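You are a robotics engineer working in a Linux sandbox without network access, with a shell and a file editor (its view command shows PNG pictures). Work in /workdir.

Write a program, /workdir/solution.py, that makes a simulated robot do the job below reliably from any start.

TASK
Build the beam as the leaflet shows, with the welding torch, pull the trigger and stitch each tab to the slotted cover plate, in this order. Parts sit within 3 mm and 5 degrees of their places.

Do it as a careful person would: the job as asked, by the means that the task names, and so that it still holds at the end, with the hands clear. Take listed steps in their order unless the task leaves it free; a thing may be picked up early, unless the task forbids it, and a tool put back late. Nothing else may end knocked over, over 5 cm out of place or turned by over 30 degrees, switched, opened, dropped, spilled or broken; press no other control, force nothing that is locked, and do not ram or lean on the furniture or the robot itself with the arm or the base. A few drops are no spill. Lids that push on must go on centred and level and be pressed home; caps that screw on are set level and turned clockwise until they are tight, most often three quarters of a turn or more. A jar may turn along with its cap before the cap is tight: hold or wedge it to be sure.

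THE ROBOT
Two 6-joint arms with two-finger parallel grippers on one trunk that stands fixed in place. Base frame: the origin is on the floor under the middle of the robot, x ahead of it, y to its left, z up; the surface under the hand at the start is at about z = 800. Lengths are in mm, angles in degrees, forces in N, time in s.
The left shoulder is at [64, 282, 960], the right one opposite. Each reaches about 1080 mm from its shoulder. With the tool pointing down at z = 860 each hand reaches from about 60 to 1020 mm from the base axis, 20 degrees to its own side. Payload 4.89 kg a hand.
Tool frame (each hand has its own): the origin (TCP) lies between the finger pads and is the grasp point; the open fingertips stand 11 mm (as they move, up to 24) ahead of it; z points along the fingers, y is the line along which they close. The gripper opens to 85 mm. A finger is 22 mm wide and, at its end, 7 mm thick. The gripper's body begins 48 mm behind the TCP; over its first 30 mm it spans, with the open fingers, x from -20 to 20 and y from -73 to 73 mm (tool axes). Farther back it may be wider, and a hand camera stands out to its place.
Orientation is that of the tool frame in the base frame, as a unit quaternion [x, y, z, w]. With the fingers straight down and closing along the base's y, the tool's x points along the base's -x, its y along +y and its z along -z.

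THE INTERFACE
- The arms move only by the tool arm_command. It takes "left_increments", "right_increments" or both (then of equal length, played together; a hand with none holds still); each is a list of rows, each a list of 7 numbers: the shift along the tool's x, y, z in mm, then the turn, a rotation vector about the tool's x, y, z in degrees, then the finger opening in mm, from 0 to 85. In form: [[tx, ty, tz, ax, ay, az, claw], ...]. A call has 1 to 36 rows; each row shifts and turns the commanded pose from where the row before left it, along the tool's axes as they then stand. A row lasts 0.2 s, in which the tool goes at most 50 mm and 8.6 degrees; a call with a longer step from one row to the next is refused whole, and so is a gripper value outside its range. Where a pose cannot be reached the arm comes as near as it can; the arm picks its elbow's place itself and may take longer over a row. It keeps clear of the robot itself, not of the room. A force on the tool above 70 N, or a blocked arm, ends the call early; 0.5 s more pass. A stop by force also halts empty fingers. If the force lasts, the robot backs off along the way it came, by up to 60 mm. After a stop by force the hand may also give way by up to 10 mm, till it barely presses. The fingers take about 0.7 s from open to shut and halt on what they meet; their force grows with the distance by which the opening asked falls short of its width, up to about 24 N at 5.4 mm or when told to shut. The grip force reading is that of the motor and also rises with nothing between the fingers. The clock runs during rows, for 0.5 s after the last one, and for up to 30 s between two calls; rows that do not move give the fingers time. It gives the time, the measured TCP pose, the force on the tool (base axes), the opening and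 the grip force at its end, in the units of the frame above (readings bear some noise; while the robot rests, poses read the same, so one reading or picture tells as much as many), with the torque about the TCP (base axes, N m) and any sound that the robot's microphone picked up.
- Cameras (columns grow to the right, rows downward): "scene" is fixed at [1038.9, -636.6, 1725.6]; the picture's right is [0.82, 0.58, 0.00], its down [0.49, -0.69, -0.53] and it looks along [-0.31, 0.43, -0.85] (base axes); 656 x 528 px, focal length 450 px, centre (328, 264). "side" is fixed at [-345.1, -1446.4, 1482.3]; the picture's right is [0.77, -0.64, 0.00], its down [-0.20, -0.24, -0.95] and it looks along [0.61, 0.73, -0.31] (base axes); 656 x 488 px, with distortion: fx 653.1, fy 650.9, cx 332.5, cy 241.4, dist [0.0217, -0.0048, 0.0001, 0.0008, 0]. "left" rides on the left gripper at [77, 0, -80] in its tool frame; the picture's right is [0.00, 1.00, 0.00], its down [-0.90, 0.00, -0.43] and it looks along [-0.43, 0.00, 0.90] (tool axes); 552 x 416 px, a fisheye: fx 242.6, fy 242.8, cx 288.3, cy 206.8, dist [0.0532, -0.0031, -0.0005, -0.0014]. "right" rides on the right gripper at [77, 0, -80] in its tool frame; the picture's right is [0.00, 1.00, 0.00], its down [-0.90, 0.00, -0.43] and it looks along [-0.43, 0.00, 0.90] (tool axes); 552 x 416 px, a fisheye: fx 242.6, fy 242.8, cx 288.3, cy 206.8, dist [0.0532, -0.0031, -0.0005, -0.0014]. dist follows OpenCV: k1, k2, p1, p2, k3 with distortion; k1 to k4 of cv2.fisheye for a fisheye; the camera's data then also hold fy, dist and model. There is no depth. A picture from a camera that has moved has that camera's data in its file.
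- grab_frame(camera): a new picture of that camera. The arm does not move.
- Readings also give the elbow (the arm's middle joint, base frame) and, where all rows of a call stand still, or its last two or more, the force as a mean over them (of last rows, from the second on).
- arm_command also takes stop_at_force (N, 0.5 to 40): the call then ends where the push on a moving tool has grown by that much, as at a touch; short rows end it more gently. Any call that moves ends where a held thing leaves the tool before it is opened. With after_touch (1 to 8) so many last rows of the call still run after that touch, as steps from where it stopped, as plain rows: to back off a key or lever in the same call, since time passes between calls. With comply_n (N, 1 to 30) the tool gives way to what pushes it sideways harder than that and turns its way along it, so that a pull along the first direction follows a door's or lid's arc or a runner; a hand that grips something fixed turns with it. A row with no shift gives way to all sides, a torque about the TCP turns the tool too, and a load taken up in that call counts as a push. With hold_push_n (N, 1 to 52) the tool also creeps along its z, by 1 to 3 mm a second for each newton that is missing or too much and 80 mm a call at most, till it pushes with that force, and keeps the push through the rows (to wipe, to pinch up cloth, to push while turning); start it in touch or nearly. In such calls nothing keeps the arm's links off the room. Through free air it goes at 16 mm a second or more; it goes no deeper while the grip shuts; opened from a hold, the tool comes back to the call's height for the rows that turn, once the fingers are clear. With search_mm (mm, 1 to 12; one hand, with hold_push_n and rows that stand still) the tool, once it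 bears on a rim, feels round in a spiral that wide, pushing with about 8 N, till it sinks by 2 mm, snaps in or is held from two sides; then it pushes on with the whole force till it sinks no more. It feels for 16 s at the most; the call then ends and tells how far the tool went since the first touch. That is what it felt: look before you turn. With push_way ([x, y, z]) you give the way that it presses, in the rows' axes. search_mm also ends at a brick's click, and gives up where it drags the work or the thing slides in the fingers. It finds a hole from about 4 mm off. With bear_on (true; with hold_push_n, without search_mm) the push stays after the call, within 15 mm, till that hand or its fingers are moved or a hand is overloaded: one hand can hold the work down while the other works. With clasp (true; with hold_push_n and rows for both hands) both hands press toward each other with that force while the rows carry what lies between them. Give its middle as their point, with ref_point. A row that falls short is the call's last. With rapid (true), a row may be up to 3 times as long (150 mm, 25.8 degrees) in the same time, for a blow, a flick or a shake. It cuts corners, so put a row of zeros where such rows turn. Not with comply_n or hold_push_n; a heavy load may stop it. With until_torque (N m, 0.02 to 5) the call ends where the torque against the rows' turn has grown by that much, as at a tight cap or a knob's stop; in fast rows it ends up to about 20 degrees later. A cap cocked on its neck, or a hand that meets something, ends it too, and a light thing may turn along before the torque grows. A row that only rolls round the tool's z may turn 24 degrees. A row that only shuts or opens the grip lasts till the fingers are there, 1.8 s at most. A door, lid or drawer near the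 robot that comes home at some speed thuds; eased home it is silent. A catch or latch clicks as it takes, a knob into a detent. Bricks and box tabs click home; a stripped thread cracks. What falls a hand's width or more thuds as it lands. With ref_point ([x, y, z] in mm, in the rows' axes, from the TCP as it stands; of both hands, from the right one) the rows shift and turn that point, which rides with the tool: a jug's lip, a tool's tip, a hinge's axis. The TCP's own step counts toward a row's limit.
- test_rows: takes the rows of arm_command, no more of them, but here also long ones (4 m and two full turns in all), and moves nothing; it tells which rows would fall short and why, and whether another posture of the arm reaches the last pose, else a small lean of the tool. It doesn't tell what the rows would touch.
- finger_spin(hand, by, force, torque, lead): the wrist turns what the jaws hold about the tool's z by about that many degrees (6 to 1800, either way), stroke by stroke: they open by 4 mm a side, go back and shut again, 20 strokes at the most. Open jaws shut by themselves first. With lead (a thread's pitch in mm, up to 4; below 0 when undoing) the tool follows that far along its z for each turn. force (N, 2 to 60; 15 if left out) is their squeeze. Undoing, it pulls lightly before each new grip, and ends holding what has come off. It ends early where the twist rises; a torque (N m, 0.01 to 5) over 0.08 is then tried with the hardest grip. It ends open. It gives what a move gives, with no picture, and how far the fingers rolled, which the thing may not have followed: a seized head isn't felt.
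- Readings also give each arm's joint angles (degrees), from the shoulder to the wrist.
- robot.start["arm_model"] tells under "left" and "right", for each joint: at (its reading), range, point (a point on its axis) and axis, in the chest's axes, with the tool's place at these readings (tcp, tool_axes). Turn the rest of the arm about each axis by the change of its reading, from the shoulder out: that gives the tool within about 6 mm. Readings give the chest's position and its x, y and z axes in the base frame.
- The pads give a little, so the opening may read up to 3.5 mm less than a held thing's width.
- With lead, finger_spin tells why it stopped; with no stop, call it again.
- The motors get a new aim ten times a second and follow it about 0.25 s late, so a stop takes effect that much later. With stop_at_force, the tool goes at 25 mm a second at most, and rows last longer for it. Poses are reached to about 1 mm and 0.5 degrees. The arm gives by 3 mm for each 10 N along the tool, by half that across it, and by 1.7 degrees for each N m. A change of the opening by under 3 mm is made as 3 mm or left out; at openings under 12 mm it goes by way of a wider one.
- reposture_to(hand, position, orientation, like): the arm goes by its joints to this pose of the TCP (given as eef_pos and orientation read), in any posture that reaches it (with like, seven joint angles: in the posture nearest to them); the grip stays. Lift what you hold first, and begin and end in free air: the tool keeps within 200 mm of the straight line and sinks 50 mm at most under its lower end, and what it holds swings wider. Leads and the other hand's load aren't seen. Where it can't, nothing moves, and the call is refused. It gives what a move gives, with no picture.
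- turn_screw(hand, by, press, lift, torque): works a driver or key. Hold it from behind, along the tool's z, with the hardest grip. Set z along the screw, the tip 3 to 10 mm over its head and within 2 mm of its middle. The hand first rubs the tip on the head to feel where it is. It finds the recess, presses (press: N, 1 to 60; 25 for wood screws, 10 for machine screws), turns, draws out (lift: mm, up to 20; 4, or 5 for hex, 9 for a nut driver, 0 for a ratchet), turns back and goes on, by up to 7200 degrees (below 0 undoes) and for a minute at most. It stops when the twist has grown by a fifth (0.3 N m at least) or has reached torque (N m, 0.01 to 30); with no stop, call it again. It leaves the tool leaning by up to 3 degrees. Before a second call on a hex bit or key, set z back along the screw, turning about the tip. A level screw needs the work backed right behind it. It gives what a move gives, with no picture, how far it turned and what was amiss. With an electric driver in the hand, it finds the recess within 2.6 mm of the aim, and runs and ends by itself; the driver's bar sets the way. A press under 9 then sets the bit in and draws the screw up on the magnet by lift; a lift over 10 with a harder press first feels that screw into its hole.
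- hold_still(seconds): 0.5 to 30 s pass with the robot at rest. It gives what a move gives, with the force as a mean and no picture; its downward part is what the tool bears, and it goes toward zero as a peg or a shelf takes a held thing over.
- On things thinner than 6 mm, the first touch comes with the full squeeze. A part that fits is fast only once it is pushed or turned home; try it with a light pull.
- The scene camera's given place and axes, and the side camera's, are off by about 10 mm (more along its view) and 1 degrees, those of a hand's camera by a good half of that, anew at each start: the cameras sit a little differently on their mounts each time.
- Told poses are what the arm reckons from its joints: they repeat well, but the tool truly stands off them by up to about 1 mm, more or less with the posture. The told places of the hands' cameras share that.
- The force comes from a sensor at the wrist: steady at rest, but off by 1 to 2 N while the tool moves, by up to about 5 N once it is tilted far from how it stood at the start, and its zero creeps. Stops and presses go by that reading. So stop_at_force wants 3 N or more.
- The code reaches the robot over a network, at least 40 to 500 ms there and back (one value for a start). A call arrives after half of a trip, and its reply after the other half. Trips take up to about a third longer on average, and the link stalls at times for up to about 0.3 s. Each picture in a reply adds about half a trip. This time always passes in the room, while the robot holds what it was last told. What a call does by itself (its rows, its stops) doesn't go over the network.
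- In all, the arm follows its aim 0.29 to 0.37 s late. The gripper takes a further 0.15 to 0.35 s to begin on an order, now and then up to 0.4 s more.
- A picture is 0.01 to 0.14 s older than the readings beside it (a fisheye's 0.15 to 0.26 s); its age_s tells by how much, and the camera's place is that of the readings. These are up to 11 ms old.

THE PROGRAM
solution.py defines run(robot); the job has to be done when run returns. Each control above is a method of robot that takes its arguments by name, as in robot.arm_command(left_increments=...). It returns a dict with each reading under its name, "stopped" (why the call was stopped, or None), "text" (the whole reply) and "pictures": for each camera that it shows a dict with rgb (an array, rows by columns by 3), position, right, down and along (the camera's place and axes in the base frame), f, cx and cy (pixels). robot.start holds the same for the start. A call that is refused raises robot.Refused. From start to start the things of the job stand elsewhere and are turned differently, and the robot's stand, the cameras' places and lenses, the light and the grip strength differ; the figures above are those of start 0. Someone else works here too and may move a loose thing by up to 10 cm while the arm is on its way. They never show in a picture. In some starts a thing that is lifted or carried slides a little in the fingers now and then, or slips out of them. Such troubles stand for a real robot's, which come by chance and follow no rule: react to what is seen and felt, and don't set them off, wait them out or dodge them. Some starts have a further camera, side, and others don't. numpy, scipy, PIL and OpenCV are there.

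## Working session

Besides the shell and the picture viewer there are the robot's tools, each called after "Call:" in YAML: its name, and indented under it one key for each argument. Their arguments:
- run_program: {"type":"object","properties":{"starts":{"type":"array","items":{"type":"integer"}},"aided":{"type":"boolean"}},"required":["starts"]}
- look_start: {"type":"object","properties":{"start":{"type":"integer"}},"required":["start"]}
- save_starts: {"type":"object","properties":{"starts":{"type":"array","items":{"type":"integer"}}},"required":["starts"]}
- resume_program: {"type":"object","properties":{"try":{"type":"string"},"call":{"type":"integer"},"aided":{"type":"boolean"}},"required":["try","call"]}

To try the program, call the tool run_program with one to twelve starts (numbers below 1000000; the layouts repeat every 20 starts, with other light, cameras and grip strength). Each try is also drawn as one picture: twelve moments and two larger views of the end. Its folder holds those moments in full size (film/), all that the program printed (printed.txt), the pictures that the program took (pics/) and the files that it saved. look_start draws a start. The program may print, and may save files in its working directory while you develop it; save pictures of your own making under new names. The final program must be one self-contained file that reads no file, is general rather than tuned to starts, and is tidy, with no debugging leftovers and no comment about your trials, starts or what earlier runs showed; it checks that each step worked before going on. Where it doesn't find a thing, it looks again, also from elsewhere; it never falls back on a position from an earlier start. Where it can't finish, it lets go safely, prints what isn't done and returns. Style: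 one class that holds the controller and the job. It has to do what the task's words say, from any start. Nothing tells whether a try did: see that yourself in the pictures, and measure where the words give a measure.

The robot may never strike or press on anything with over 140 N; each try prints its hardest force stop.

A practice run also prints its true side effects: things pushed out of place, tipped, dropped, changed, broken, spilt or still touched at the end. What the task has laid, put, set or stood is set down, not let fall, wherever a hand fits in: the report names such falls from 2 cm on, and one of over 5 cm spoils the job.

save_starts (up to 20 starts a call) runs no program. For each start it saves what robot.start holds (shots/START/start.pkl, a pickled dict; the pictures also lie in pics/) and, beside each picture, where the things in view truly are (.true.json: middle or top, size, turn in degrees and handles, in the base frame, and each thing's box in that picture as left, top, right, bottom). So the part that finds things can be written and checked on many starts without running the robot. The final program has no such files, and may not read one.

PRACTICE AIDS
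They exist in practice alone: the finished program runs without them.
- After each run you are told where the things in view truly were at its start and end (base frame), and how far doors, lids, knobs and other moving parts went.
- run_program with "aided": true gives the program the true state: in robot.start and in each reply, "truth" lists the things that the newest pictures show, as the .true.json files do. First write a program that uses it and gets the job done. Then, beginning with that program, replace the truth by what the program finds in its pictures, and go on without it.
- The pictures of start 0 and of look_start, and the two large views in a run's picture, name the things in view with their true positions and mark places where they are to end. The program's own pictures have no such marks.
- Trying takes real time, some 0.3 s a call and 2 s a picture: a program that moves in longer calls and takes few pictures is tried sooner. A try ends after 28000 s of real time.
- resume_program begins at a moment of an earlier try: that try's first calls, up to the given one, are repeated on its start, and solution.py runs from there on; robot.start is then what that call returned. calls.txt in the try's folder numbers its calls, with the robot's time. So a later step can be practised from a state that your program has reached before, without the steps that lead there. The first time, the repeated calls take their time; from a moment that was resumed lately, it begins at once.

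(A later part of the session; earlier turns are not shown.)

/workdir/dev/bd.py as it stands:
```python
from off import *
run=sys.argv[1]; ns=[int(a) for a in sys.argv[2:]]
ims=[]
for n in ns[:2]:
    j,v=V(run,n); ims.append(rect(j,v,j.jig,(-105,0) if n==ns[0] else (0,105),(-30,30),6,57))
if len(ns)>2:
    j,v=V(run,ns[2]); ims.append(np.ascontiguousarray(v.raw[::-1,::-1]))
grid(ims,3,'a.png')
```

```bash
cd /workdir; cat src/p4_build.py src/p5_torch.py
```

```text
    # ------------------------------------------------------------------ building

    @staticmethod
    def over(T, height):
        """The tool pointing down at this height over a part, closing across it, its camera on the robot's side."""
        yaw = (heading(T) + 135) % 180 - 135
        return pose(*apply(T, vec(0, 0, height)), rz=yaw) @ DOWN

    def hand_for(self, part, lying):
        goals = [self.over(T, 110) for T in (lying, self.jig @ part.place)]
        strain = {hand: max(self.overreach(hand, goal) for goal in goals) for hand in HANDS}
        return 'left' if strain['left'] < max(-10, strain['right']) else 'right'

    def look_beside(self, hand, T, opening):
        """A view of a standing part from a little to one side, so that its face shows."""
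        goal = placed(self.over(T, 0), [*T[:2, 3], CARRY_Z])
        aside = goal[:3, 1] * -np.sign(goal[:3, 1] @ vec(1, .5, 0))
        return self.look_from(hand, pose(*35 * aside) @ goal, opening)

    def others(self, part, what):
        T = getattr(self, what)
        return [(model.boxes, T @ at) for model, at in self.things_of(what)
                if at is not part.place and at is not part.home]

    def locate(self, hand, part):
        """The part's pose in its holder, from a close view."""
        for _ in range(3):
            view = self.look_beside(hand, self.board @ part.home, part.thick + 26)
            if self.refresh(view, 'board'):
                T, share = self.fit([view], [(part.model, HERE)], self.board @ part.home, (2, 1, .3, .3, .3, 1),
                                    (3, 2, 2), self.others(part, 'board'))
                self.note('locate', part.name, parts_of(inv(self.board @ part.home) @ T), share)
                return T if share > .45 else None
            self.find(hand, 'board')
        raise Trouble('the board does not stay in sight')

    def holds(self, hand, part):
        return abs(self.width(hand) - part.thick) < 2.5

    def pick(self, hand, part, T):
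        """Takes the part that stands at T and lifts it. Returns its pose in the tool's frame, or None."""
        goal = self.over(T, part.grip)
        self.go(hand, pose(z=40) @ goal, part.thick + 20, rest=1)
        self.settle(hand, pose(z=40) @ goal)
        if not self.go(hand, self.shifted(hand, goal), step=10, stop_at_force=6):
            self.grip(hand, 0)
            held = inv(self.measured(hand)) @ T
            if self.holds(hand, part):
                self.rise(hand, goal[2, 3] + 20, step=7)
            if self.holds(hand, part):
                self.rise(hand, CARRY_Z, step=15)
            if self.holds(hand, part):
                return pose(y=-held[1, 3]) @ held
        self.grip(hand, part.thick + 16)
        self.rise(hand, CARRY_Z)
        return None

    def in_hand(self, view, part, held):
        """The held part's pose in the tool's frame. Only the cover plate shows how far it has slid."""
        thing, T, slack = [(part.model, HERE)], view.tool @ held, (0, 1, 0, 0, 0, .3)
        if part.model is COVER:
            T = self.best_of([view], thing, T, [(0, 0, z, 0, 0, 0) for z in np.arange(-9, 2.)], .8)
            slack = (1, 1, 2, 1, 1, .3)
        T, share = self.fit([view], thing, T, slack, (3, 2, 2))
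        self.note('in hand', parts_of(inv(view.tool @ held) @ T), share)
        return inv(view.tool) @ T if share > .5 else held

    def seat_pose(self, part, held):
        """The tool's pose with the held part in its place."""
        goals = [self.jig @ part.place @ pose(rz=flip) @ inv(held) for flip in (0, 180)]
        return max(goals, key=lambda goal: goal[:3, 0] @ vec(-1, 1, 0))

    def line_up(self, hand, part, held, clearance):
        """Holds the part just over its place, measuring part and jig in the same picture. None if it is lost."""
        for _ in range(4):
            goal = self.seat_pose(part, held)
            view = self.look_from(hand, placed(goal, [*goal[:2, 3], CARRY_Z]))
            if not self.holds(hand, part):
                return None
            held = self.in_hand(view, part, held)
            if not self.refresh(view, 'jig', [(part.model.boxes, view.tool @ held)]):
                self.find(hand, 'jig')
                continue
            if np.linalg.norm((self.seat_pose(part, held) - view.tool)[:2, 3]) > 15:
                continue
            self.go(hand, self.shifted(hand, pose(z=clearance) @ self.seat_pose(part, held)), step=12, rest=2)
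            view = self.picture(hand)
            if not self.holds(hand, part):
                return None
            held = self.in_hand(view, part, held)
            if self.refresh(view, 'jig', [(part.model.boxes, view.tool @ held)]):
                if np.linalg.norm((self.seat_pose(part, held) - view.tool)[:2, 3]) < 5:
                    return held
            self.rise(hand, CARRY_Z)
        raise Trouble('the jig does not stay in sight')

    def insert(self, hand, part, held):
        """Lowers the part into its place, feeling round for it where it stops short. False if it is lost."""
        for _ in range(3):
            held = self.line_up(hand, part, held, part.entry + 10)
            if held is None:
                return False
            seat, short = self.seat_pose(part, held), part.entry
            for x, y in FEELING:
                if y and short < part.entry - 2.5:
                    continue
                goal = seat @ pose(x, y)
                self.settle(hand, placed(goal, [*goal[:2, 3], self.measured(hand)[2, 3]]))
                self.go(hand, self.shifted(hand, pose(z=-3) @ goal), step=4, stop_at_force=6)
                short = self.measured(hand)[2, 3] - seat[2, 3]
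                self.note('insert', (x, y), round(short, 1), parts_of(inv(goal) @ self.measured(hand)), self.last[hand + '_force'])
                if short < (15 if part.model is RIB else 2.5) or not self.holds(hand, part):
                    return True
                self.go(hand, pose(z=4) @ self.aim[hand], step=5, rest=1)
            if short < part.entry - 2.5:
                self.go(hand, self.shifted(hand, pose(z=-3) @ seat), step=4, stop_at_force=6)
                return True
            self.rise(hand, CARRY_Z, step=10)
        raise Trouble(f'a {part.name} does not go into its place')

    def seated(self, hand, part):
        """The part's pose near its place in the jig, from a close view, or None."""
        place = self.jig @ part.place
        view = self.look_beside(hand, place, None)
        self.refresh(view, 'jig', [(part.model.boxes, place)])
        place, thing, screens = self.jig @ part.place, [(part.model, HERE)], self.others(part, 'jig')
        T = self.best_of([view], thing, place, [(x, 0, z, 0, 0, 0) for x in (-2, 0, 2) for z in range(0, 43)], 1, screens)
        T, share = self.fit([view], thing, T, (2, 1, 3, 2, 2, 1), (3, 2, 2), screens)
        self.note('seated', parts_of(inv(place) @ T), share)
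        return T if share > .45 else None

    def fit_part(self, part):
        T = None
        for _ in range(6):
            hand = self.hand_for(part, self.board @ part.home)
            self.park('left' if hand == 'right' else 'right')
            T = self.locate(hand, part) if T is None else T
            if T is None:
                raise Trouble(f'a {part.name} is not to be found')
            held, T = self.pick(hand, part, T), None
            if held is None:
                continue
            part.state = 'held'
            inserted = self.insert(hand, part, held)
            self.grip(hand, part.thick + 14)
            self.rise(hand, CARRY_Z)
            T = self.seated(hand, part) if inserted else None
            if T is not None:
                off = apply(T, part.model.points) - apply(self.jig @ part.place, part.model.points)
                if np.abs(off).max() < (5 if part.model is RIB else 2.8):
                    part.state = 'placed'
                    return
            part.state = 'waiting'
        raise Trouble(f'a {part.name} does not go into its place')

    def build(self):
        self.park('left')
        self.calibrate('right')
        self.park('right')
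        self.calibrate('left')
        self.find('left', 'board')
        for part in self.parts:
            self.fit_part(part)

    # ------------------------------------------------------------------ handling the torch

    @staticmethod
    def torch_at(point, position, yaw, pitch, roll=0.):
        """The torch with this point of it at position, turned left from the base's y, nose down and trigger down."""
        T = pose(rz=90 + yaw) @ pose(ry=pitch) @ pose(rx=-roll)
        return placed(T, position - T[:3, :3] @ point[:3, 3])

    def watch(self, views, T, pivot, changes, blur):
        """The held torch's pose, which may have moved by such changes about the pivot on it since it was at T."""
        things = [(model, inv(pivot) @ at) for model, at in TORCH]
        G = self.lock_on(views, things, T @ pivot, changes, blur, (4, 4, 4, 4, 4, 4))
        G, share = self.fit(views, things, G, (8, 8, 8, 8, 8, 8), (3, 2, 2))
        self.note('watch', parts_of(inv(T @ pivot) @ G), share)
        if share < .6:
            raise Trouble('the torch is not where the hands should have it')
        return G @ inv(pivot)

    def watch_carried(self, views, T):
        return self.watch(views, T, CARRY_GRIP, spread(z=(12, 4), rx=(6, 3), ry=(18, 2), rz=(2, 1)), 2)

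    def see_nozzle(self):
        """Measures the nozzle in a new view of the left camera, and returns that view."""
        view = self.picture('left')
        nozzle, G = [(NOZZLE, inv(NECK) @ TIP)], view.tool @ self.in_left @ NECK
        for changes in (spread(x=(4, 4), z=(12, 3), ry=(10, 1.25), rz=(7, 1)),
                        spread(x=(8, 4), z=(36, 4), ry=(16, 2), rz=(7, 1))):
            found = self.lock_on([view], nozzle, G, changes, 1.2, (4, 2, 4, 0, 4, 4))
            found, share = self.fit([view], nozzle, found, (20, 4, 20, 0, 20, 20), (3, 2, 2, 2))
            self.note('wire', parts_of(inv(view.tool @ inv(NECK_GRIP) @ NECK) @ found), share, 'elev', np.degrees(np.arcsin(-found[2, 0])), self.last['left_force'], self.last['right_force'], self.last['left_torque'][2], self.width('left'), self.width('right'))
            if share > .72:
                self.in_left = inv(view.tool) @ found @ inv(NECK)
                view.screens.append((NOZZLE_SCREEN, found @ inv(NECK) @ TIP))
                return view
        raise Trouble('the nozzle is not where the hands should have it')

    def watch_hanging(self):
        views = [self.see_nozzle(), self.picture('right')]
        views[0].screens.pop()
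        T = self.watch(views, views[0].tool @ self.in_left, NECK, spread(rx=(14, 1), ry=(3, 1), rz=(2, .5)), 2.5)
        self.in_left = inv(views[0].tool) @ T
        return T

    def carry(self, T, goal, hands, **options):
        """Takes the torch from the pose T to goal with these hands. Returns goal."""
        change = goal @ inv(T)
        stopped = self.move({hand: change @ self.aim[hand] for hand in hands}, about=apply(T, TIP[:3, 3]),
                            **{'step': 10, 'turn': 3, **options})
        if min(self.width(hand) for hand in hands) < 10:
            raise Trouble('the torch slipped out of a hand')
        if stopped and 'stop_at_force' not in options:
            raise Trouble(f'the torch could not be carried: {stopped}')
        return goal

    def take_torch(self):
        """Picks the torch up by its handle with the right hand. Returns its pose."""
        self.find('right', 'torch')
        for _ in range(6):
            goal = self.torch @ LYING @ CARRY_GRIP
            if not self.refresh(self.look_from('right', goal @ pose(z=-90), 65), 'torch'):
                self.find('right', 'torch')
                continue
            goal = self.torch @ LYING @ CARRY_GRIP
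            self.go('right', goal @ pose(z=-35), step=20, rest=1)
            self.settle('right', goal @ pose(z=-35))
            if not self.go('right', self.shifted('right', goal), step=10, stop_at_force=8):
                if self.grip('right', 0) > 28:
                    if self.torch_home is None:
                        self.torch_home = self.torch @ LYING
                    held = inv(self.aim['right']) @ self.torch @ LYING
                    self.rise('right', goal[2, 3] + 20, step=4)
                    if self.width('right') > 28:
                        self.rise('right', goal[2, 3] + 90, step=7)
                    if self.width('right') > 28:
                        return self.aim['right'] @ held
            self.note('torch missed', self.width('right'), self.last['stopped'])
            self.grip('right', 65)
            self.rise('right', CARRY_Z)
        raise Trouble('the torch could not be picked up')

    def hand_over(self, T):
        """Takes the torch's neck in the left hand too, and lowers its handle to where it can hang."""
        stage = self.torch_at(HERE, self.jig[:3, 3] + (125, -170, 115), 20, -3)
        neck = stage @ NECK_GRIP @ pose(z=-30)
        stage = self.reachable('left', neck) @ inv(neck) @ stage
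        T = self.carry(T, stage, ['right'], rest=3)
        views = [self.picture('right')]
        T = self.watch_carried(views, T)
        self.go('left', pose(z=60) @ self.reachable('left', T @ NECK_GRIP @ pose(20, 70, -70)), 55, step=45)
        for offset in (pose(20, 70, -70), pose(0, 0, -60)):
            views.append(self.look_from('left', T @ NECK_GRIP @ offset))
            T = self.watch_carried(views, T)
        self.go('left', self.shifted('left', T @ NECK_GRIP), step=12, rest=1, stop_at_force=8)
        if not 10 < self.grip('left', 0) < 20:
            raise Trouble('the neck of the torch was missed')
        self.in_left = inv(self.measured('left')) @ T
        self.carry(T, self.torch_at(NECK, [*apply(stage, NECK[:3, 3])[:2], 935], 20, -17), HANDS, rest=2)

    def regrip(self, grip):
        """Moves the right hand to this grip while the torch hangs from the left one. Returns the torch's pose."""
        self.grip('right', 85)
        T = self.watch_hanging()
        here = inv(T) @ self.measured('right')
        self.go('right', T @ placed(grip, (here[0, 3], grip[1, 3], max(here[2, 3], grip[2, 3]))), step=10, turn=5)
        self.go('right', T @ grip, step=10, turn=5, rest=2)
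        T = self.watch_hanging()
        self.settle('right', T @ grip)
        if self.grip('right', 0) < 28:
            raise Trouble('the handle of the torch was missed')
        self.note('regrip', self.width('right'), self.last['right_finger_force'], self.last['right_force'])
        return T

    def hand_back(self):
        """Takes the hanging torch's weight in the right hand and frees the left one. Returns the torch's pose."""
        T = self.regrip(CARRY_GRIP)
        T = self.carry(T, self.torch_at(NECK, apply(T, NECK[:3, 3]), heading(T) - 90, -3), HANDS, rest=2)
        self.grip('left', 55)
        self.go('left', self.aim['left'] @ pose(z=-60), step=15)
        views = [self.look_from('left', self.aim['left'] @ pose(20, 70, -10)), self.picture('right')]
        self.park('left')
        return self.watch_carried(views, T)

    def lay_down(self, T):
        """Sets the torch down where it lay, and takes the right hand away."""
        home = self.torch_home
        T = self.carry(T, placed(home, [*home[:2, 3], T[2, 3]]), ['right'])
        T = self.carry(T, pose(z=30) @ home, ['right'], rest=3)
        self.carry(T, pose(z=-6) @ home, ['right'], step=4, stop_at_force=8)
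        self.note('laid', parts_of(inv(home @ CARRY_GRIP) @ self.measured('right')), self.last['right_force'])
        self.grip('right', 65)
        self.go('right', self.aim['right'] @ pose(z=-50), step=10)
        self.torch = home @ inv(LYING)
```

```bash
cd /workdir; cat src/p6_weld.py dev/dbg.py dev/r5.py dev/r1.py dev/mk.sh dev/off.py
```

```text
    # ------------------------------------------------------------------ welding

    def shift(self, steps):
        """Moves both hands alike, a row for each of these steps along the jig's axes."""
        steps = np.array(steps, float) @ self.jig[:3, :3].T
        rows = {hand + '_increments': [[*map(float, step @ self.aim[hand][:3, :3]), 0., 0., 0., self.opening[hand]]
                                       for step in steps] for hand in HANDS}
        self.last = self.robot.arm_command(**rows)
        for hand in HANDS:
            self.aim[hand] = self.measured(hand) if self.last['stopped'] else pose(*steps.sum(0)) @ self.aim[hand]
        if self.last['stopped']:
            raise Trouble(f'the torch could not be guided: {self.last["stopped"]}')

    def tip(self):
        """Where the wire's tip is, in the jig's frame."""
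        return apply(inv(self.jig) @ self.measured('left') @ self.in_left, TIP[:3, 3])

    def tip_to(self, *point):
        way = vec(*point) - self.tip()
        count = min(30, int(np.linalg.norm(way) / 8) + 1)
        self.shift([way / count] * count + [(0, 0, 0)] * 3)

    def see_work(self):
        """Measures the nozzle and the cover plate in one view, and returns that view."""
        view = self.see_nozzle()
        T, share = self.track(view, [(COVER, self.parts[-1].place)], self.jig, 0, self.beads())
        self.note('work', parts_of(inv(self.jig) @ T)[[0, 1, 5]], share)
        if share < .7:
            raise Trouble('the beam is not where it was')
        self.jig = T
        self.note('tip', self.tip())
        if abs(apply(self.in_left, NECK[:3, 3])[2] - 5) > 14:
            raise Trouble('the neck of the torch slides in the fingers')
        return view

    def beads(self):
        return [(BEAD, self.jig @ pose(x)) for x in self.struck]

    def covered(self, view, x):
        """Whether a bead hides the black gap round the tab at x."""
        gap = [(x + s * 2.1, y, COVER_TOP) for s in (-1, 1) for y in range(-10, 11)]
        gap += [(x + d, s * 10.2, COVER_TOP) for s in (-1, 1) for d in (-1, 0, 1)]
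        plate = [(x + s * 13, y, COVER_TOP) for s in (-1, 1) for y in range(-10, 11, 2)]
        gap, plate = (self.sample(view.rgb.mean(2), self.project(view, apply(self.jig, points))[None])
                      for points in (gap, plate))
        self.note('covered', x, np.percentile(gap / np.median(plate), [0, 10, 20, 30, 50, 90]))
        return np.percentile(gap, 20) > .5 * np.median(plate)

    def stitch(self, x):
        """Draws the wire along the tab at x in one pass, bearing on it lightly, and checks the bead."""
        for depth in (1.5, 3.):
            for _ in range(4):
                self.tip_to(x, STITCH / 2, COVER_TOP + 6)
                self.see_work()
                down = vec(x, STITCH / 2, COVER_TOP - depth) - self.tip()
                if np.linalg.norm(down + (0, 0, 6 + depth)) < 2.5:
                    break
            else:
                raise Trouble('the wire does not stay over its tab')
            self.shift([down / 3] * 3 + [(0, -STITCH / 22, 0)] * 22 + [(0, 0, 0)] * 2 + [(0, 0, 7)] * 2)
            self.struck.add(x)
            self.tip_to(x + 28, 5, COVER_TOP + 18)
            self.last = self.robot.hold_still(seconds=3)
            if self.covered(self.see_work(), x):
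                self.open_tabs.remove(x)
                return
        raise Trouble('the torch lays no bead')

    def stitch_tabs(self):
        """Pulls the trigger, stands the torch up over the beam, stitches the open tabs and lets it hang again."""
        T = self.regrip(TRIGGER_GRIP)
        untwisted = self.aim['left'] @ inv(NECK_GRIP)
        T = self.carry(T, pose(*apply(T, NECK[:3, 3]) - apply(untwisted, NECK[:3, 3])) @ untwisted, ['right'])
        held, path = inv(self.aim['left']) @ T, [T]
        first, hanging = apply(T, TIP[:3, 3]), vec(heading(T) - 90, -np.degrees(np.arcsin(T[2, 0])), 0)
        try:
            for stage in (.25, .5, .75, 1):
                tip = first + stage * (apply(self.jig, vec(75, 0, COVER_TOP + 38)) - first)
                goal = self.torch_at(TIP, tip, *(hanging + stage * (WELDING - hanging)))
                path.append(self.carry(path[-1], goal, HANDS, rest=3))
                view = self.see_nozzle()
                if stage == .5 and not self.refresh(view, 'jig', self.beads()):
                    if not self.spot(view, 'jig'):
                        raise Trouble('the beam was not found')
            self.see_work()
            for x in list(self.open_tabs):
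                self.tip_to(x, STITCH / 2, COVER_TOP + 20)
                self.stitch(x)
        finally:
            if min(self.width(hand) for hand in HANDS) > 10:
                T = self.aim['left'] @ held
                for goal in [pose(z=20) @ T, *path[:-1][::-1]]:
                    T = self.carry(T, goal, HANDS)

    def weld(self):
        self.park('left')
        T = self.take_torch()
        for _ in range(3):
            self.hand_over(T)
            try:
                self.stitch_tabs()
            except Trouble as trouble:
                print(f'Stitching was broken off: {trouble}.')
            T = self.hand_back()
            if not self.open_tabs:
                break
        self.lay_down(T)
        self.torch_home = None
        self.park('right')


import pickle, traceback
np.set_printoptions(suppress=True, precision=2, linewidth=200)
class Dbg(BeamJob):
    count = 0; log = None
    def __init__(s, robot):
        if 'arm_model' not in robot.start: robot.start['arm_model'] = pickle.load(open('/workdir/shots/0/start.pkl', 'rb'))['arm_model']
        BeamJob.__init__(s, robot)
    def note(s, *a):
        a = [round(float(x), 2) if isinstance(x, (float, np.floating)) else x for x in a]
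        with open('log.txt', 'a') as f: print(f"{s.last['time_s']:.0f}s", *a, file=f)
    def picture(s, hand):
        reply = s.robot.grab_frame(camera=hand); raw = reply['pictures'][hand]; s.truth = {t['name']: t for t in reply.get('truth') or []}
        v = s.view_of(raw, hand); s.count += 1
        d = dict(pic=raw, last={k: x for k, x in s.last.items() if k != 'pictures'}, hand=hand, mount=dict(s.mount), jig=s.jig, board=s.board, truth=s.truth, more=dict(torch=s.torch, T=getattr(s, 'T', None), in_left=s.in_left), states=[p.state for p in s.parts], by=[f.name for f in traceback.extract_stack()][-5:-1])
        pickle.dump(d, open(f'v{s.count:03d}.pkl', 'wb')); s.note('pic', s.count, hand, *d['by'][1:])
        return v
    def move(s, goals, *a, **k):
        st = BeamJob.move(s, goals, *a, **k)
        heard = [l for l in s.last['text'].split('\n') if l.startswith('heard') or 'reach' in l or 'leant' in l]
        if (st and 'on the row' not in st) or heard: s.note('MOVE', st, heard, [f.name for f in traceback.extract_stack()][-5:-1])
        return st
    def move_back(s, starts):
        s.note('SHORT', {h: (parts_of(s.aim[h]), parts_of(s.measured(h)), s.last[h + '_joint angles']) for h in starts}, [l[:400] for l in s.last['text'].split('\n') if not l.startswith(('left_', 'right_', 'chest', 'time'))])
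        BeamJob.move_back(s, starts)
    def watch(s, views, T, *a):
        T = BeamJob.watch(s, views, T, *a); s.T = T; s.check(T); return T
    def check(s, T):
        a, b, n = T[:3, :3].T
        o = ['   ypr', vec(heading(T) - 90, -np.degrees(np.arcsin(a[2])), np.degrees(np.arctan2(-b[2], n[2]))), 'H', T[:3, 3], 'tip', apply(T, TIP[:3, 3])]
        if getattr(s, 'checking', 0) and 'truth' in s.last:
            tr = {t['name']: t for c in ('scene', 'left') for t in s.robot.grab_frame(camera=c)['truth']}
            for name, p in (('torch trigger', (44.5, 22.7 - tr.get('torch trigger', {}).get('now', 0), 0)), ('gas nozzle', apply(TIP, (-31.5, 0, 0)))):
                if name in tr: o += [name[-7:], (vec(*tr[name]['centre']) - apply(T, p)) @ T[:3, :3], tr[name].get('now', '')]
        s.note(*o)
    def restore(s, path):
        d = pickle.load(open(path, 'rb'))
        for p, st in zip(s.parts, d.pop('states')): p.state = st
        d.pop('count', 0); s.__dict__.update(d)
    def keep(s, name):
        s.note('KEEP', name); pickle.dump({k: v for k, v in s.__dict__.items() if k not in ('robot', 'last', 'parts', 'truth')} | {'states': [p.state for p in s.parts]}, open(name + '.pkl', 'wb'))
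    def survey(s):
        s.park('right'); s.rise('left', 1000)
        for x in (-50, 50): s.look_at('left', apply(s.jig, vec(x, 0, 57)), 130, 0, 0, 85)
        a = s.aim['left']
        s.go('left', placed(pose(rz=25) @ pose(ry=-75) @ DOWN, s.jig[:3, 3] + (-60, 400, 260)), step=30, rest=2); s.picture('left')
        s.go('left', a, step=30)
    def see_work(s):
        v = BeamJob.see_work(s)
        if 'torch trigger' in s.truth or 'welding torch' in s.truth: s.note('  truth', *[(k, s.truth[k]['centre']) for k in ('welding torch', 'gas nozzle') if k in s.truth], 'noz err', vec(*s.truth['gas nozzle']['centre']) - apply(v.tool @ s.in_left @ TIP, (-31.5, 0, 0)) if 'gas nozzle' in s.truth else '')
        return v
    def see_nozzle(s):
        v = BeamJob.see_nozzle(s)
        if getattr(s, 'both', 0) and s.width('right') < 60:
            r = s.picture('right'); w = SimpleNamespace(**vars(v)); w.screens = v.screens[:-1]
            things = [(m, inv(NECK) @ at) for m, at in TORCH[::2]]; G0 = v.tool @ s.in_left @ NECK
            G = s.ranked([r], things, G0, spread(rx=(30, 1), ry=(2, 1), rz=(1, .5)), 2.5)[0]
            G, sh = s.fit([w, r], things, G, (8,) * 6, (5, 4, 3, 2, 2)); T = G @ inv(NECK); s.in_left = inv(v.tool) @ T
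            a, b, n = T[:3, :3].T
            s.note('   BOTH ypr', vec(heading(T) - 90, -np.degrees(np.arcsin(a[2])), np.degrees(np.arctan2(-b[2], n[2]))), sh, 'in right', parts_of(TRIGGER_GRIP @ inv(r.tool) @ T))
        return v
def run(robot):
    j = Dbg(robot)
    J = np.array([t for t in robot.grab_frame(camera='scene')['truth'] if t['name'] in ('welding torch',)][0]['centre'])
    j.restore({(745, -191): '/workdir/runs/033_start6/built.pkl', (745, -291): '/workdir/runs/033_start2/built.pkl', (895, -291): '/workdir/runs/033_start15/built.pkl'}[tuple(J[:2].round().astype(int))])
    j.checking = 0; j.both = 1
    try:
        j.weld(); j.survey()
    except Trouble as e:
        print('TROUBLE', e)
def run(robot):
    j = Dbg(robot)
    try:
        j.build()
        j.note('mounts', parts_of(j.mount['left']), parts_of(j.mount['right']), 'jig', parts_of(j.jig))
        j.park('left'); j.keep('built')
        H = j.jig[:3, 3] + vec(197, -276, 15)
        j.look_from('right', pose(H[0] - 60, H[1], 1080) @ DOWN, 85)
        for a, b, yaw, tilt in ((20, 0, -90, 15), (-30, 0, 0, 15), (60, 0, 0, 0), (200, 10, 0, 10), (280, 65, 0, 10), (280, 65, -50, 10)):
            j.look_at('right', H + vec(-b + .04 * a, a, 0), 170, yaw, tilt)
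        j.park('right'); j.keep('end')
    except Trouble as e:
        print('TROUBLE', e)
#!/bin/bash
cd /workdir; cat src/p[0-8]*.py dev/dbg.py dev/$1.py > solution.py; python -m py_compile solution.py
import sys, glob, pickle, itertools, time
sys.path.insert(0,'/workdir/dev')
from PIL import Image
from vis import grid, load
_src=''.join(open(f).read() for f in sorted(glob.glob('/workdir/src/p*.py')))
exec(_src)
np.set_printoptions(suppress=True,precision=2,linewidth=200)
class Off(BeamJob):
    def __init__(s):
        s.mount={h:np.eye(4) for h in HANDS}; s.mount[None]=np.eye(4)
    def measured(s,h):
        T=np.eye(4); T[:3,:3]=Rotation.from_quat(s.last[h+'_orientation']).as_matrix(); T[:3,3]=s.last[h+'_eef_pos']; return T
    def width(s,h): return s.last[h+'_grip_width']
    def old(s,run,name,hand):
        d=load(run,name); s.last=d['last']; v=s.view_of(d['pic'],hand); v.raw=d['pic']['rgb']; v.truth=d['reply'].get('truth'); return v
    def draw(s,v,things,T,scale=2,screens=(),crop=None,gam=.75,im=None,col=None):
        if im is None: im=cv2.resize((255*np.clip(v.rgb*.85,0,1)**gam).astype(np.uint8),None,fx=scale,fy=scale,interpolation=cv2.INTER_CUBIC)
        p,w=s.outline(v,things,T,screens)
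        if len(p):
            q,n=s.across(v,p,w,T); o,g=s.nearest_edges(v,q,n,2)
            for a,oo,gg in zip(q,o,g):
                cv2.circle(im,tuple(np.round((a+.5)*scale-.5).astype(int)),1,col or ((0,255,0) if abs(oo)<1 and gg>.037 else (255,0,0)),-1)
        if crop=='auto':
            lo=np.maximum(q.min(0)-15,0)*scale; hi=(q.max(0)+15)*scale; im=im[int(lo[1]):int(hi[1]),int(lo[0]):int(hi[0])]
        elif crop: im=im[crop[1]*scale:crop[3]*scale,crop[0]*scale:crop[2]*scale]
        return im
def gridof(*axes): return list(itertools.product(*axes))
I4=np.eye(4)
def V(run,n,j=None):
    d=pickle.load(open(glob.glob(f'/workdir/runs/{run}*')[0]+f'/v{n:03d}.pkl','rb'))
    j=j or Off()
    j.last=d['last']; j.mount=dict(d['mount']); j.jig=d['jig']; j.board=d['board']
    j.parts=parts()
    for p,st in zip(j.parts,d['states']): p.state=st
    for k,x in d.get('more',{}).items(): setattr(j,k,x)
    j.note=lambda *a: print(*a)
    v=j.view_of(d['pic'],d['hand']); v.raw=d['pic']['rgb']; v.by=d['by']
    return j,v
class _R:
    def __init__(s): s.start=pickle.load(open('/workdir/shots/0/start.pkl','rb'))
def parts(): return BeamJob(_R()).parts
from vis import ruled
def rect(j,v,T,ur,vr,s=5,z=0,step=10,gam=.7):
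    U,W=np.meshgrid(np.arange(ur[0],ur[1],1/s),np.arange(vr[0],vr[1],1/s))
    q=j.project(v,apply(T,np.stack([U,W,0*U+z],-1))).astype(np.float32)
    im=(255*np.clip(cv2.remap(v.rgb,q[...,0],q[...,1],cv2.INTER_CUBIC)*.85,0,1)**gam).astype(np.uint8)
    im=ruled(im,ur,vr,s,step)
    return im
```

```bash
cd /workdir/dev; grep -n "covered\|pic 10[5-9]" ../runs/042_start2/log.txt; python bd.py 042 106 107 108
```

```text
64:546s covered 75.0 [0.74 0.78 0.83 1.09 1.18 1.95]
79:566s covered 25.0 [0.46 0.52 0.54 0.54 0.56 1.1 ]
94:587s covered -25.0 [0.4  0.42 0.44 0.46 0.48 1.06]
109:604s covered -25.0 [0.41 0.44 0.46 0.46 0.49 1.12]
191:749s covered -25.0 [0.41 0.44 0.45 0.46 0.48 1.1 ]
206:766s covered -25.0 [0.39 0.43 0.44 0.45 0.48 1.07]
281:905s covered -25.0 [0.38 0.41 0.44 0.45 0.48 1.  ]
296:923s covered -25.0 [0.37 0.41 0.43 0.45 0.48 0.95]
309:972s pic 105 right run weld hand_back
313:1000s pic 106 left survey look_at look_from
314:1002s pic 107 left survey look_at look_from
315:1006s pic 108 left <module> run survey
```

View /workdir/pics/a.png

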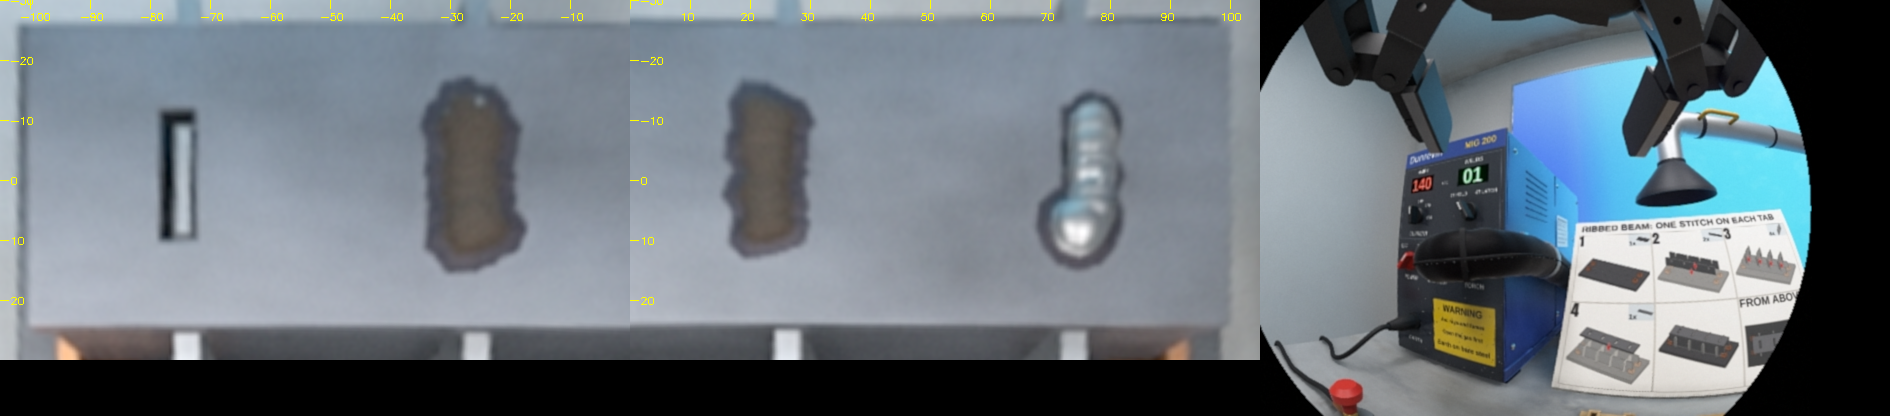

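```bash
cd /workdir; sed -n 20,125p runs/042_start2/log.txt | grep -v " pic " | cut -c1-260
```

```text
493s wire [ 1.2  -0.76  0.95 -2.34  0.71 -4.46] 0.92 elev -13.53 [1.3, -1.1, 0.4] [1.0, -1.1, -1.2] -0.61 18.0 85.3
493s watch [-0.16  0.51 -1.37  5.19 -1.42 -0.37] 0.8
493s    ypr [ 13.55 -15.61  -4.49] H [ 683.36 -306.35  868.23] tip [523.43 -32.04 960.65]
505s MOVE None ['heard: click'] ['stitch_tabs', 'regrip', 'grip', 'go']
505s regrip 41.8 17.9 [0.4, 0.3, -1.2]
511s wire [ 0.61 -0.4  -0.31  2.9  -0.47 -0.16] 0.9 elev 3.66 [3.1, 2.7, 1.4] [-4.3, -3.9, -12.3] -0.53 15.8 40.0
511s    BOTH ypr [18.36 -2.46  9.18] 0.77 in right [ 0.2  -0.96 -5.37 -3.78 -3.06 -0.33]
516s wire [ 0.56 -0.49 -0.22 -4.89 -2.61 -0.2 ] 0.93 elev 18.76 [0.3, 6.3, 3.7] [-0.2, -7.2, -14.8] -0.43 15.8 39.6
516s    BOTH ypr [17.26 15.17 10.4 ] 0.78 in right [-0.03 -0.01 -6.29  0.37 -3.59 -0.68]
516s refresh jig [-0.23  0.18  0.14] 0.9
521s wire [ 0.62 -0.66  0.27 -1.83 -4.83 -0.01] 0.96 elev 33.26 [-4.4, 10.2, 1.6] [5.4, -12.0, -13.2] -0.44 15.8 40.0
521s    BOTH ypr [17.07 32.54 13.16] 0.77 in right [ 0.25 -0.73 -8.59  1.95 -4.66 -0.22]
525s wire [ 0.63 -0.67  1.02 -0.73 -6.43  0.25] 0.9 elev 45.62 [-6.1, 11.6, -1.2] [8.0, -14.3, -10.2] -0.36 15.8 40.7
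525s    BOTH ypr [17.21 49.82 16.64] 0.78 in right [  0.74   0.15 -10.67   2.96  -5.51  -0.29]
525s wire [ 0.61 -0.67  1.12 -0.34 -6.36  0.26] 0.89 elev 45.69 [-6.1, 11.6, -1.2] [8.0, -14.3, -10.2] -0.36 15.8 40.7
525s    BOTH ypr [17.08 50.52 15.02] 0.75 in right [ 0.67 -0.5  -9.06  4.67 -4.82 -0.08]
525s work [ 0.11 -0.18 -0.2 ] 0.96
525s tip [ 86.76   8.34 102.71]
525s   truth ('welding torch', [657.0, -145.0, 1064.0]) ('gas nozzle', [599.0, -56.0, 924.0]) noz err [ 0.35 -1.28 -1.06]
532s wire [ 0.67 -0.72  0.71  1.44 -7.95  0.33] 0.88 elev 44.14 [-6.2, 12.8, -2.7] [7.2, -14.3, -7.9] -0.46 15.8 40.7
532s    BOTH ypr [16.94 50.51 12.9 ] 0.75 in right [  0.65   0.09 -11.31   7.1   -4.92   0.01]
532s work [ 0.1   0.12 -0.01] 0.94
532s tip [76.55  9.55 64.62]
532s   truth ('welding torch', [656.0, -156.0, 1026.0]) ('gas nozzle', [598.0, -66.0, 886.0]) noz err [ 0.38 -0.65 -0.53]
546s wire [  0.82  -0.71   1.04   3.34 -10.21   0.04] 0.9 elev 42.35 [-6.6, 12.6, -4.6] [7.1, -13.8, -7.5] -0.42 16.6 42.8
546s    BOTH ypr [16.3  51.23  9.23] 0.79 in right [  0.58   1.12 -10.64  11.44  -3.93  -0.29]
546s work [-0.   -0.08  0.1 ] 0.93
546s tip [106.39   6.62  77.69]
546s   truth ('welding torch', [659.0, -127.0, 1038.0]) ('gas nozzle', [602.0, -37.0, 898.0]) noz err [ 1.17 -0.66 -0.99]
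546s covered 75.0 [0.74 0.78 0.83 1.09 1.18 1.95]
552s wire [ 0.98 -0.63  0.89  7.1  -8.54  0.41] 0.91 elev 43.67 [-7.2, 10.9, -3.2] [8.6, -11.8, -7.8] -0.38 15.8 40.7
552s    BOTH ypr [15.97 51.99 10.36] 0.72 in right [ 0.56  0.35 -9.94 10.4  -3.05 -0.1 ]
552s work [-0.15 -0.12 -0.15] 0.93
552s tip [23.7   8.03 61.13]
552s   truth ('welding torch', [657.0, -209.0, 1023.0]) ('gas nozzle', [600.0, -120.0, 882.0]) noz err [ 0.61 -1.24 -0.83]
566s wire [ 1.15 -0.76  1.63  6.98 -7.26  0.38] 0.93 elev 44.81 [-7.3, 12.8, -5.1] [10.6, -14.6, -6.8] -0.52 16.6 40.0
566s    BOTH ypr [15.88 52.01 11.72] 0.75 in right [  0.48  -0.85 -10.49   9.16  -2.94  -0.06]
566s work [ 0.39 -0.63 -0.18] 0.95
566s tip [51.72  5.1  74.08]
566s   truth ('welding torch', [659.0, -180.0, 1036.0]) ('gas nozzle', [604.0, -91.0, 895.0]) noz err [ 1.03 -0.96 -1.06]
566s covered 25.0 [0.46 0.52 0.54 0.54 0.56 1.1 ]
573s wire [ 1.29 -0.59  1.34  5.96 -7.49  0.14] 0.9 elev 44.69 [-8.2, 12.9, -4.7] [10.7, -13.2, -6.3] -0.54 15.8 40.0
573s    BOTH ypr [15.43 53.1  10.  ] 0.78 in right [ 0.58 -0.88 -8.67 11.38 -1.95 -0.12]
573s work [-0.23  0.05 -0.03] 0.93
573s tip [-24.58   8.31  63.11]
573s   truth ('welding torch', [655.0, -256.0, 1026.0]) ('gas nozzle', [600.0, -168.0, 884.0]) noz err [ 0.62 -1.27 -0.98]
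587s wire [ 1.8  -0.77  2.31  8.26 -7.08  0.5 ] 0.94 elev 44.94 [-8.2, 12.4, -5.2] [10.3, -14.1, -6.0] -0.46 15.8 40.0
587s    BOTH ypr [15.99 51.93 12.93] 0.8 in right [  0.36  -0.34 -11.42   7.84  -3.27  -0.29]
587s work [-0.69 -0.06  0.18] 0.97
587s tip [ 2.87  5.36 74.9 ]
587s   truth ('welding torch', [658.0, -228.0, 1038.0]) ('gas nozzle', [603.0, -140.0, 896.0]) noz err [ 0.7  -0.47 -1.12]
587s covered -25.0 [0.4  0.42 0.44 0.46 0.48 1.06]
590s wire [ 1.91 -0.66  2.23  4.89 -7.07 -0.03] 0.93 elev 45.13 [-9.3, 13.5, -6.7] [12.3, -14.2, -4.8] -0.5 16.6 40.0
590s    BOTH ypr [15.14 52.47 12.49] 0.8 in right [ 0.15 -0.48 -9.91  8.97 -2.64 -0.31]
590s work [ 0.2  -0.1  -0.04] 0.96
590s tip [-23.91   8.    63.04]
590s   truth ('welding torch', [655.0, -256.0, 1026.0]) ('gas nozzle', [600.0, -168.0, 884.0]) noz err [ 0.4  -1.68 -1.28]
604s wire [ 2.96 -0.85  3.06  6.11 -7.14 -0.  ] 0.9 elev 44.93 [-9.5, 13.8, -6.6] [12.5, -15.4, -5.9] -0.45 16.6 40.0
604s    BOTH ypr [15.16 52.42 12.63] 0.76 in right [  0.38  -0.39 -10.76   8.82  -2.69  -0.32]
604s work [0.27 0.07 0.16] 1.0
604s tip [ 3.8   5.44 74.49]
604s   truth ('welding torch', [657.0, -227.0, 1038.0]) ('gas nozzle', [603.0, -139.0, 896.0]) noz err [ 0.85 -0.67 -0.75]
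604s covered -25.0 [0.41 0.44 0.46 0.46 0.49 1.12]
621s wire [ 4.15 -1.29  2.69  6.47  0.11 -5.14] 0.92 elev -13.71 [1.1, -1.6, -5.1] [1.7, -0.7, -2.1] -0.6 18.4 85.0
621s watch [ 0.03 -0.03  0.03  8.65  0.08  0.01] 0.83
621s    ypr [ 14.34  -6.97 -13.24] H [ 689.09 -317.05  902.79] tip [525.28 -35.96 962.17]
633s wire [ 4.1  -1.22  2.39 15.12 -0.23 -5.42] 0.91 elev -13.74 [1.3, -1.6, -5.0] [1.2, -0.8, -1.4] -0.56 18.4 85.0
633s watch [  0.23   0.44   0.56 -18.5    0.77  -0.34] 0.91
633s    ypr [ 12.71 -17.67   1.39] H [ 681.34 -311.26  867.12] tip [525.32 -35.35 961.47]
644s regrip 35.6 24.0 [2.2, -0.1, -2.2]
658s watch [0.06 0.71 0.23 1.15 0.68 1.29] 0.89
658s    ypr [11.75 -3.67 -1.5 ] H [ 684.24 -321.24  925.62] tip [530.12 -29.52 948.35]
```

```bash
cd /workdir; sed -n 20,125p runs/041_start2/log.txt | grep -v " pic " | cut -c1-260; cat runs/042_start2/printed.txt | head -30
```

```text
499s wire [ 1.34 -0.68 -0.19 -3.09  0.57 -4.83] 0.96 elev -13.8 [2.0, -1.5, -0.6] [1.2, -1.3, -1.1] -0.59 18.0 85.3
499s watch [-0.01  0.13  0.03  2.43  0.03 -0.11] 0.82
499s    ypr [ 13.72 -16.76  -1.09] H [ 683.07 -305.06  866.02] tip [522.14 -31.63 959.33] trigger [-0.22 -0.12 -1.25] -0.0  nozzle [-0.09  0.55 -0.84] 
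513s MOVE None ['heard: click'] ['stitch_tabs', 'regrip', 'grip', 'go']
513s regrip 40.3 16.0 [1.5, -0.9, -1.2]
518s wire [ 0.64 -0.42 -0.73 -0.58 -2.3   0.01] 0.86 elev -0.28 [0.9, 4.3, 1.7] [-1.6, -5.6, -12.3] -0.52 15.8 40.0
523s wire [ 0.62 -0.58 -0.75 -0.58 -3.78  0.04] 0.9 elev 13.96 [-1.7, 7.3, 2.8] [1.2, -8.4, -13.9] -0.62 15.8 40.0
523s refresh jig [0.03 0.3  0.2 ] 0.89
528s wire [ 0.81 -0.63 -0.02 -0.59 -3.72  0.3 ] 0.93 elev 28.95 [-5.6, 12.9, 0.3] [7.1, -14.0, -11.0] -0.57 15.8 40.3
532s wire [ 0.76 -0.62  0.04 -0.59 -5.23  0.35] 0.96 elev 40.61 [-6.2, 13.5, -1.7] [9.1, -14.6, -9.2] -0.5 15.8 40.3
532s wire [ 0.8  -0.63  0.17 -0.59 -5.01  0.4 ] 0.93 elev 40.77 [-6.2, 13.5, -1.7] [9.1, -14.6, -9.2] -0.5 15.8 40.3
532s work [-0.   -0.59 -0.31] 0.94
532s tip [ 85.35   5.03 100.14]
532s   truth ('welding torch', [660.0, -151.0, 1059.0]) ('gas nozzle', [604.0, -59.0, 920.0]) noz err [ 0.69 -0.68 -0.71]
537s wire [ 0.82 -0.57 -0.19 -0.59 -5.46  0.35] 0.96 elev 40.49 [-5.7, 13.7, -2.2] [8.9, -14.6, -7.1] -0.59 15.8 40.3
537s work [0.22 0.3  0.03] 0.93
537s tip [75.24  8.49 62.94]
537s   truth ('welding torch', [657.0, -161.0, 1022.0]) ('gas nozzle', [600.0, -70.0, 883.0]) noz err [ 0.48 -1.57 -0.4 ]
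550s wire [ 0.87 -0.66  0.28 -0.55 -9.76 -0.24] 0.92 elev 37.0 [-5.8, 12.2, -3.1] [8.7, -14.8, -8.0] -0.6 16.6 40.3
550s work [-0.02 -0.28  0.01] 0.95
550s tip [110.16   5.85  80.46]
550s   truth ('welding torch', [660.0, -131.0, 1036.0]) ('gas nozzle', [603.0, -37.0, 898.0]) noz err [ 0.05 -1.52 -1.42]
550s covered 75.0 [0.44 0.65 0.81 1.01 1.04 1.79]
557s wire [ 1.02 -0.58  0.49 -0.55 -9.54 -0.3 ] 0.94 elev 37.25 [-6.5, 12.1, -1.8] [9.0, -12.9, -8.3] -0.57 15.8 40.3
557s work [-0.88  0.15 -0.14] 0.87
557s tip [25.57  8.98 62.75]
557s   truth ('welding torch', [657.0, -215.0, 1019.0]) ('gas nozzle', [600.0, -122.0, 881.0]) noz err [ 0.39 -1.18 -0.82]
571s wire [  1.24  -0.65   0.69  -0.52 -10.68  -0.66] 0.93 elev 36.51 [-7.2, 13.0, -3.1] [10.4, -14.5, -8.2] -0.61 16.6 40.0
571s work [-0.1  -0.27  0.05] 0.9
571s tip [55.08  5.34 76.06]
571s   truth ('welding torch', [660.0, -187.0, 1031.0]) ('gas nozzle', [604.0, -93.0, 894.0]) noz err [ 0.42 -1.04 -0.8 ]
571s covered 25.0 [0.91 1.02 1.07 1.09 1.16 1.59]
577s wire [  1.45  -0.61   0.58  -0.55 -10.66  -0.35] 0.93 elev 36.27 [-7.2, 12.9, -2.6] [10.5, -14.0, -7.3] -0.62 16.6 40.0
577s work [-0.18 -0.11 -0.16] 0.82
577s tip [-25.08   8.95  63.5 ]
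577s   truth ('welding torch', [658.0, -267.0, 1019.0]) ('gas nozzle', [600.0, -173.0, 881.0]) noz err [ 0.08 -0.75 -1.14]
590s wire [  1.65  -0.66   1.19  -0.52 -11.33  -0.73] 0.92 elev 35.89 [-7.1, 13.3, -3.8] [10.7, -14.5, -7.0] -0.68 16.6 40.0
590s work [1.11 0.09 0.2 ] 0.96
590s tip [ 4.34  4.58 76.36]
590s   truth ('welding torch', [662.0, -238.0, 1031.0]) ('gas nozzle', [605.0, -143.0, 894.0]) noz err [ 0.69 -0.86 -0.82]
590s covered -25.0 [0.58 0.72 0.8  0.91 1.02 1.59]
596s wire [  1.88  -0.57   1.03  -0.52 -11.46  -0.7 ] 0.9 elev 35.72 [-8.2, 13.0, -4.3] [12.7, -13.2, -5.5] -0.65 16.6 40.0
596s work [ 0.15 -0.02  0.04] 0.75
596s tip [-75.52   8.71  63.38]
596s   truth ('welding torch', [658.0, -317.0, 1018.0]) ('gas nozzle', [600.0, -223.0, 881.0]) noz err [-0.16 -1.12 -0.77]
610s wire [  2.48  -0.61   1.94  -0.5  -11.87  -0.97] 0.91 elev 35.55 [-7.9, 12.2, -3.9] [11.3, -13.4, -7.7] -0.7 16.6 40.0
610s work [-0.05 -0.24  0.35] 1.0
610s tip [-44.6    5.77  75.91]
610s   truth ('welding torch', [661.0, -288.0, 1030.0]) ('gas nozzle', [604.0, -193.0, 893.0]) noz err [ 0.42 -1.7  -1.23]
610s covered -75.0 [0.68 0.88 0.96 0.98 1.04 1.43]
626s wire [ 2.67 -0.95  1.67  0.12  0.87 -4.85] 0.96 elev -13.62 [1.8, -0.8, -3.9] [1.3, -0.2, -1.4] -0.54 18.0 85.3
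626s watch [ 0.01  0.27 -0.13 -3.25 -0.11 -0.23] 0.78
626s    ypr [ 13.57 -18.26   0.88] H [ 682.47 -303.39  864.33] tip [522.61 -31.06 962.58] trigger [ 0.09 -0.45  2.13] -0.0  nozzle [ 0.14 -0.09 -1.18] 
637s wire [ 2.66 -0.95  1.76 -3.12  1.18 -5.06] 0.96 elev -13.46 [1.9, -0.7, -4.6] [2.1, -0.4, -2.2] -0.51 18.4 85.0
637s watch [ 0.18  0.22  1.04 -1.45  1.02 -0.16] 0.88
637s    ypr [ 13.4  -18.04   2.71] H [ 681.94 -304.5   867.26] tip [522.66 -30.44 961.56] trigger [-0.68  0.15  0.21] -0.0  nozzle [-0.05  0.04 -0.76] 
649s regrip 35.6 23.8 [1.5, -0.8, -2.3]
662s watch [0.89 0.83 1.37 1.65 0.67 1.46] 0.87
662s    ypr [12.41 -3.66 -2.03] H [ 684.81 -313.58  925.78] tip [527.39 -23.69 949.27] trigger [-0.84  0.29 -0.37] -0.0
673s laid [-0.19 -0.82 -0.81 -1.36 -0.45 -1.44] [0.5, 0.1, -5.5]
Stitching was broken off: the torch lays no bead.
Stitching was broken off: the torch lays no bead.
Stitching was broken off: the torch lays no bead.
```

```bash
cd /workdir; ls runs/042_start2 | grep -v "^v[0-9]"; ls runs/042_start2/film; sed -n 40,112p runs/042_start2/log.txt | grep " pic \|covered" | cut -c1-200; grep -n "" runs/042_start2/calls.txt | sed -n 255,330p | cut -c1-220
```

```text
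calls.txt
film
film.png
log.txt
pics
printed.txt
solution.py
00_415s.png
01_442s.png
02_465s.png
03_516s.png
04_580s.png
05_612s.png
06_683s.png
07_720s.png
08_801s.png
09_889s.png
10_937s.png
11_1011s.png
525s pic 17 right weld stitch_tabs see_nozzle
525s pic 18 left see_work see_nozzle see_nozzle
525s pic 19 right see_work see_work see_nozzle
532s pic 20 left see_work see_nozzle see_nozzle
532s pic 21 right see_work see_work see_nozzle
546s pic 22 left see_work see_nozzle see_nozzle
546s pic 23 right see_work see_work see_nozzle
546s covered 75.0 [0.74 0.78 0.83 1.09 1.18 1.95]
552s pic 24 left see_work see_nozzle see_nozzle
552s pic 25 right see_work see_work see_nozzle
566s pic 26 left see_work see_nozzle see_nozzle
566s pic 27 right see_work see_work see_nozzle
566s covered 25.0 [0.46 0.52 0.54 0.54 0.56 1.1 ]
573s pic 28 left see_work see_nozzle see_nozzle
573s pic 29 right see_work see_work see_nozzle
587s pic 30 left see_work see_nozzle see_nozzle
587s pic 31 right see_work see_work see_nozzle
587s covered -25.0 [0.4  0.42 0.44 0.46 0.48 1.06]
590s pic 32 left see_work see_nozzle see_nozzle
590s pic 33 right see_work see_work see_nozzle
604s pic 34 left see_work see_nozzle see_nozzle
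604s pic 35 right see_work see_work see_nozzle
604s covered -25.0 [0.41 0.44 0.46 0.46 0.49 1.12]
621s pic 36 left watch_hanging see_nozzle see_nozzle
621s pic 37 right hand_back regrip watch_hanging
255:255 516.5 s grab_frame
256:256 520.9 s arm_command
257:257 521.2 s grab_frame
258:258 521.6 s grab_frame
259:259 525.4 s arm_command
260:260 525.6 s grab_frame
261:261 526.1 s grab_frame
262:262 526.6 s grab_frame
263:263 527.0 s grab_frame
264:264 529.6 s arm_command
265:265 531.5 s arm_command
266:266 531.7 s grab_frame
267:267 532.1 s grab_frame
268:268 539.2 s arm_command
269:269 541.7 s arm_command
270:270 545.5 s hold_still
271:271 545.7 s grab_frame
272:272 546.2 s grab_frame
273:273 550.2 s arm_command
274:274 552.2 s arm_command
275:275 552.4 s grab_frame
276:276 552.9 s grab_frame
277:277 559.9 s arm_command
278:278 562.5 s arm_command
279:279 566.2 s hold_still
280:280 566.5 s grab_frame
281:281 566.9 s grab_frame
282:282 570.8 s arm_command
283:283 572.7 s arm_command
284:284 573.0 s grab_frame
285:285 573.4 s grab_frame
286:286 580.4 s arm_command
287:287 582.9 s arm_command
288:288 586.6 s hold_still
289:289 586.9 s grab_frame
290:290 587.4 s grab_frame
291:291 590.1 s arm_command
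292:292 590.3 s grab_frame
293:293 590.8 s grab_frame
294:294 597.9 s arm_command
295:295 600.4 s arm_command
296:296 604.1 s hold_still
297:297 604.4 s grab_frame
298:298 604.8 s grab_frame
299:299 606.6 s arm_command
300:300 609.4 s arm_command
301:301 612.4 s arm_command
302:302 615.3 s arm_command
303:303 618.2 s arm_command
304:304 621.0 s arm_command
305:305 621.2 s grab_frame
306:306 626.1 s grab_frame
307:307 630.5 s arm_command
308:308 633.3 s arm_command
309:309 633.5 s grab_frame
310:310 634.0 s grab_frame
311:311 636.6 s arm_command
312:312 638.1 s arm_command
313:313 639.6 s arm_command
314:314 641.2 s arm_command
315:315 644.4 s arm_command
316:316 647.5 s arm_command
317:317 650.0 s arm_command
318:318 651.8 s arm_command
319:319 653.5 s arm_command
320:320 653.8 s grab_frame
321:321 654.2 s grab_frame
322:322 657.6 s arm_command
323:323 661.0 s arm_command
324:324 661.3 s grab_frame
325:325 665.2 s arm_command
326:326 666.9 s arm_command
327:327 667.2 s grab_frame
328:328 669.3 s arm_command
329:329 669.6 s grab_frame
330:330 673.7 s arm_command
```

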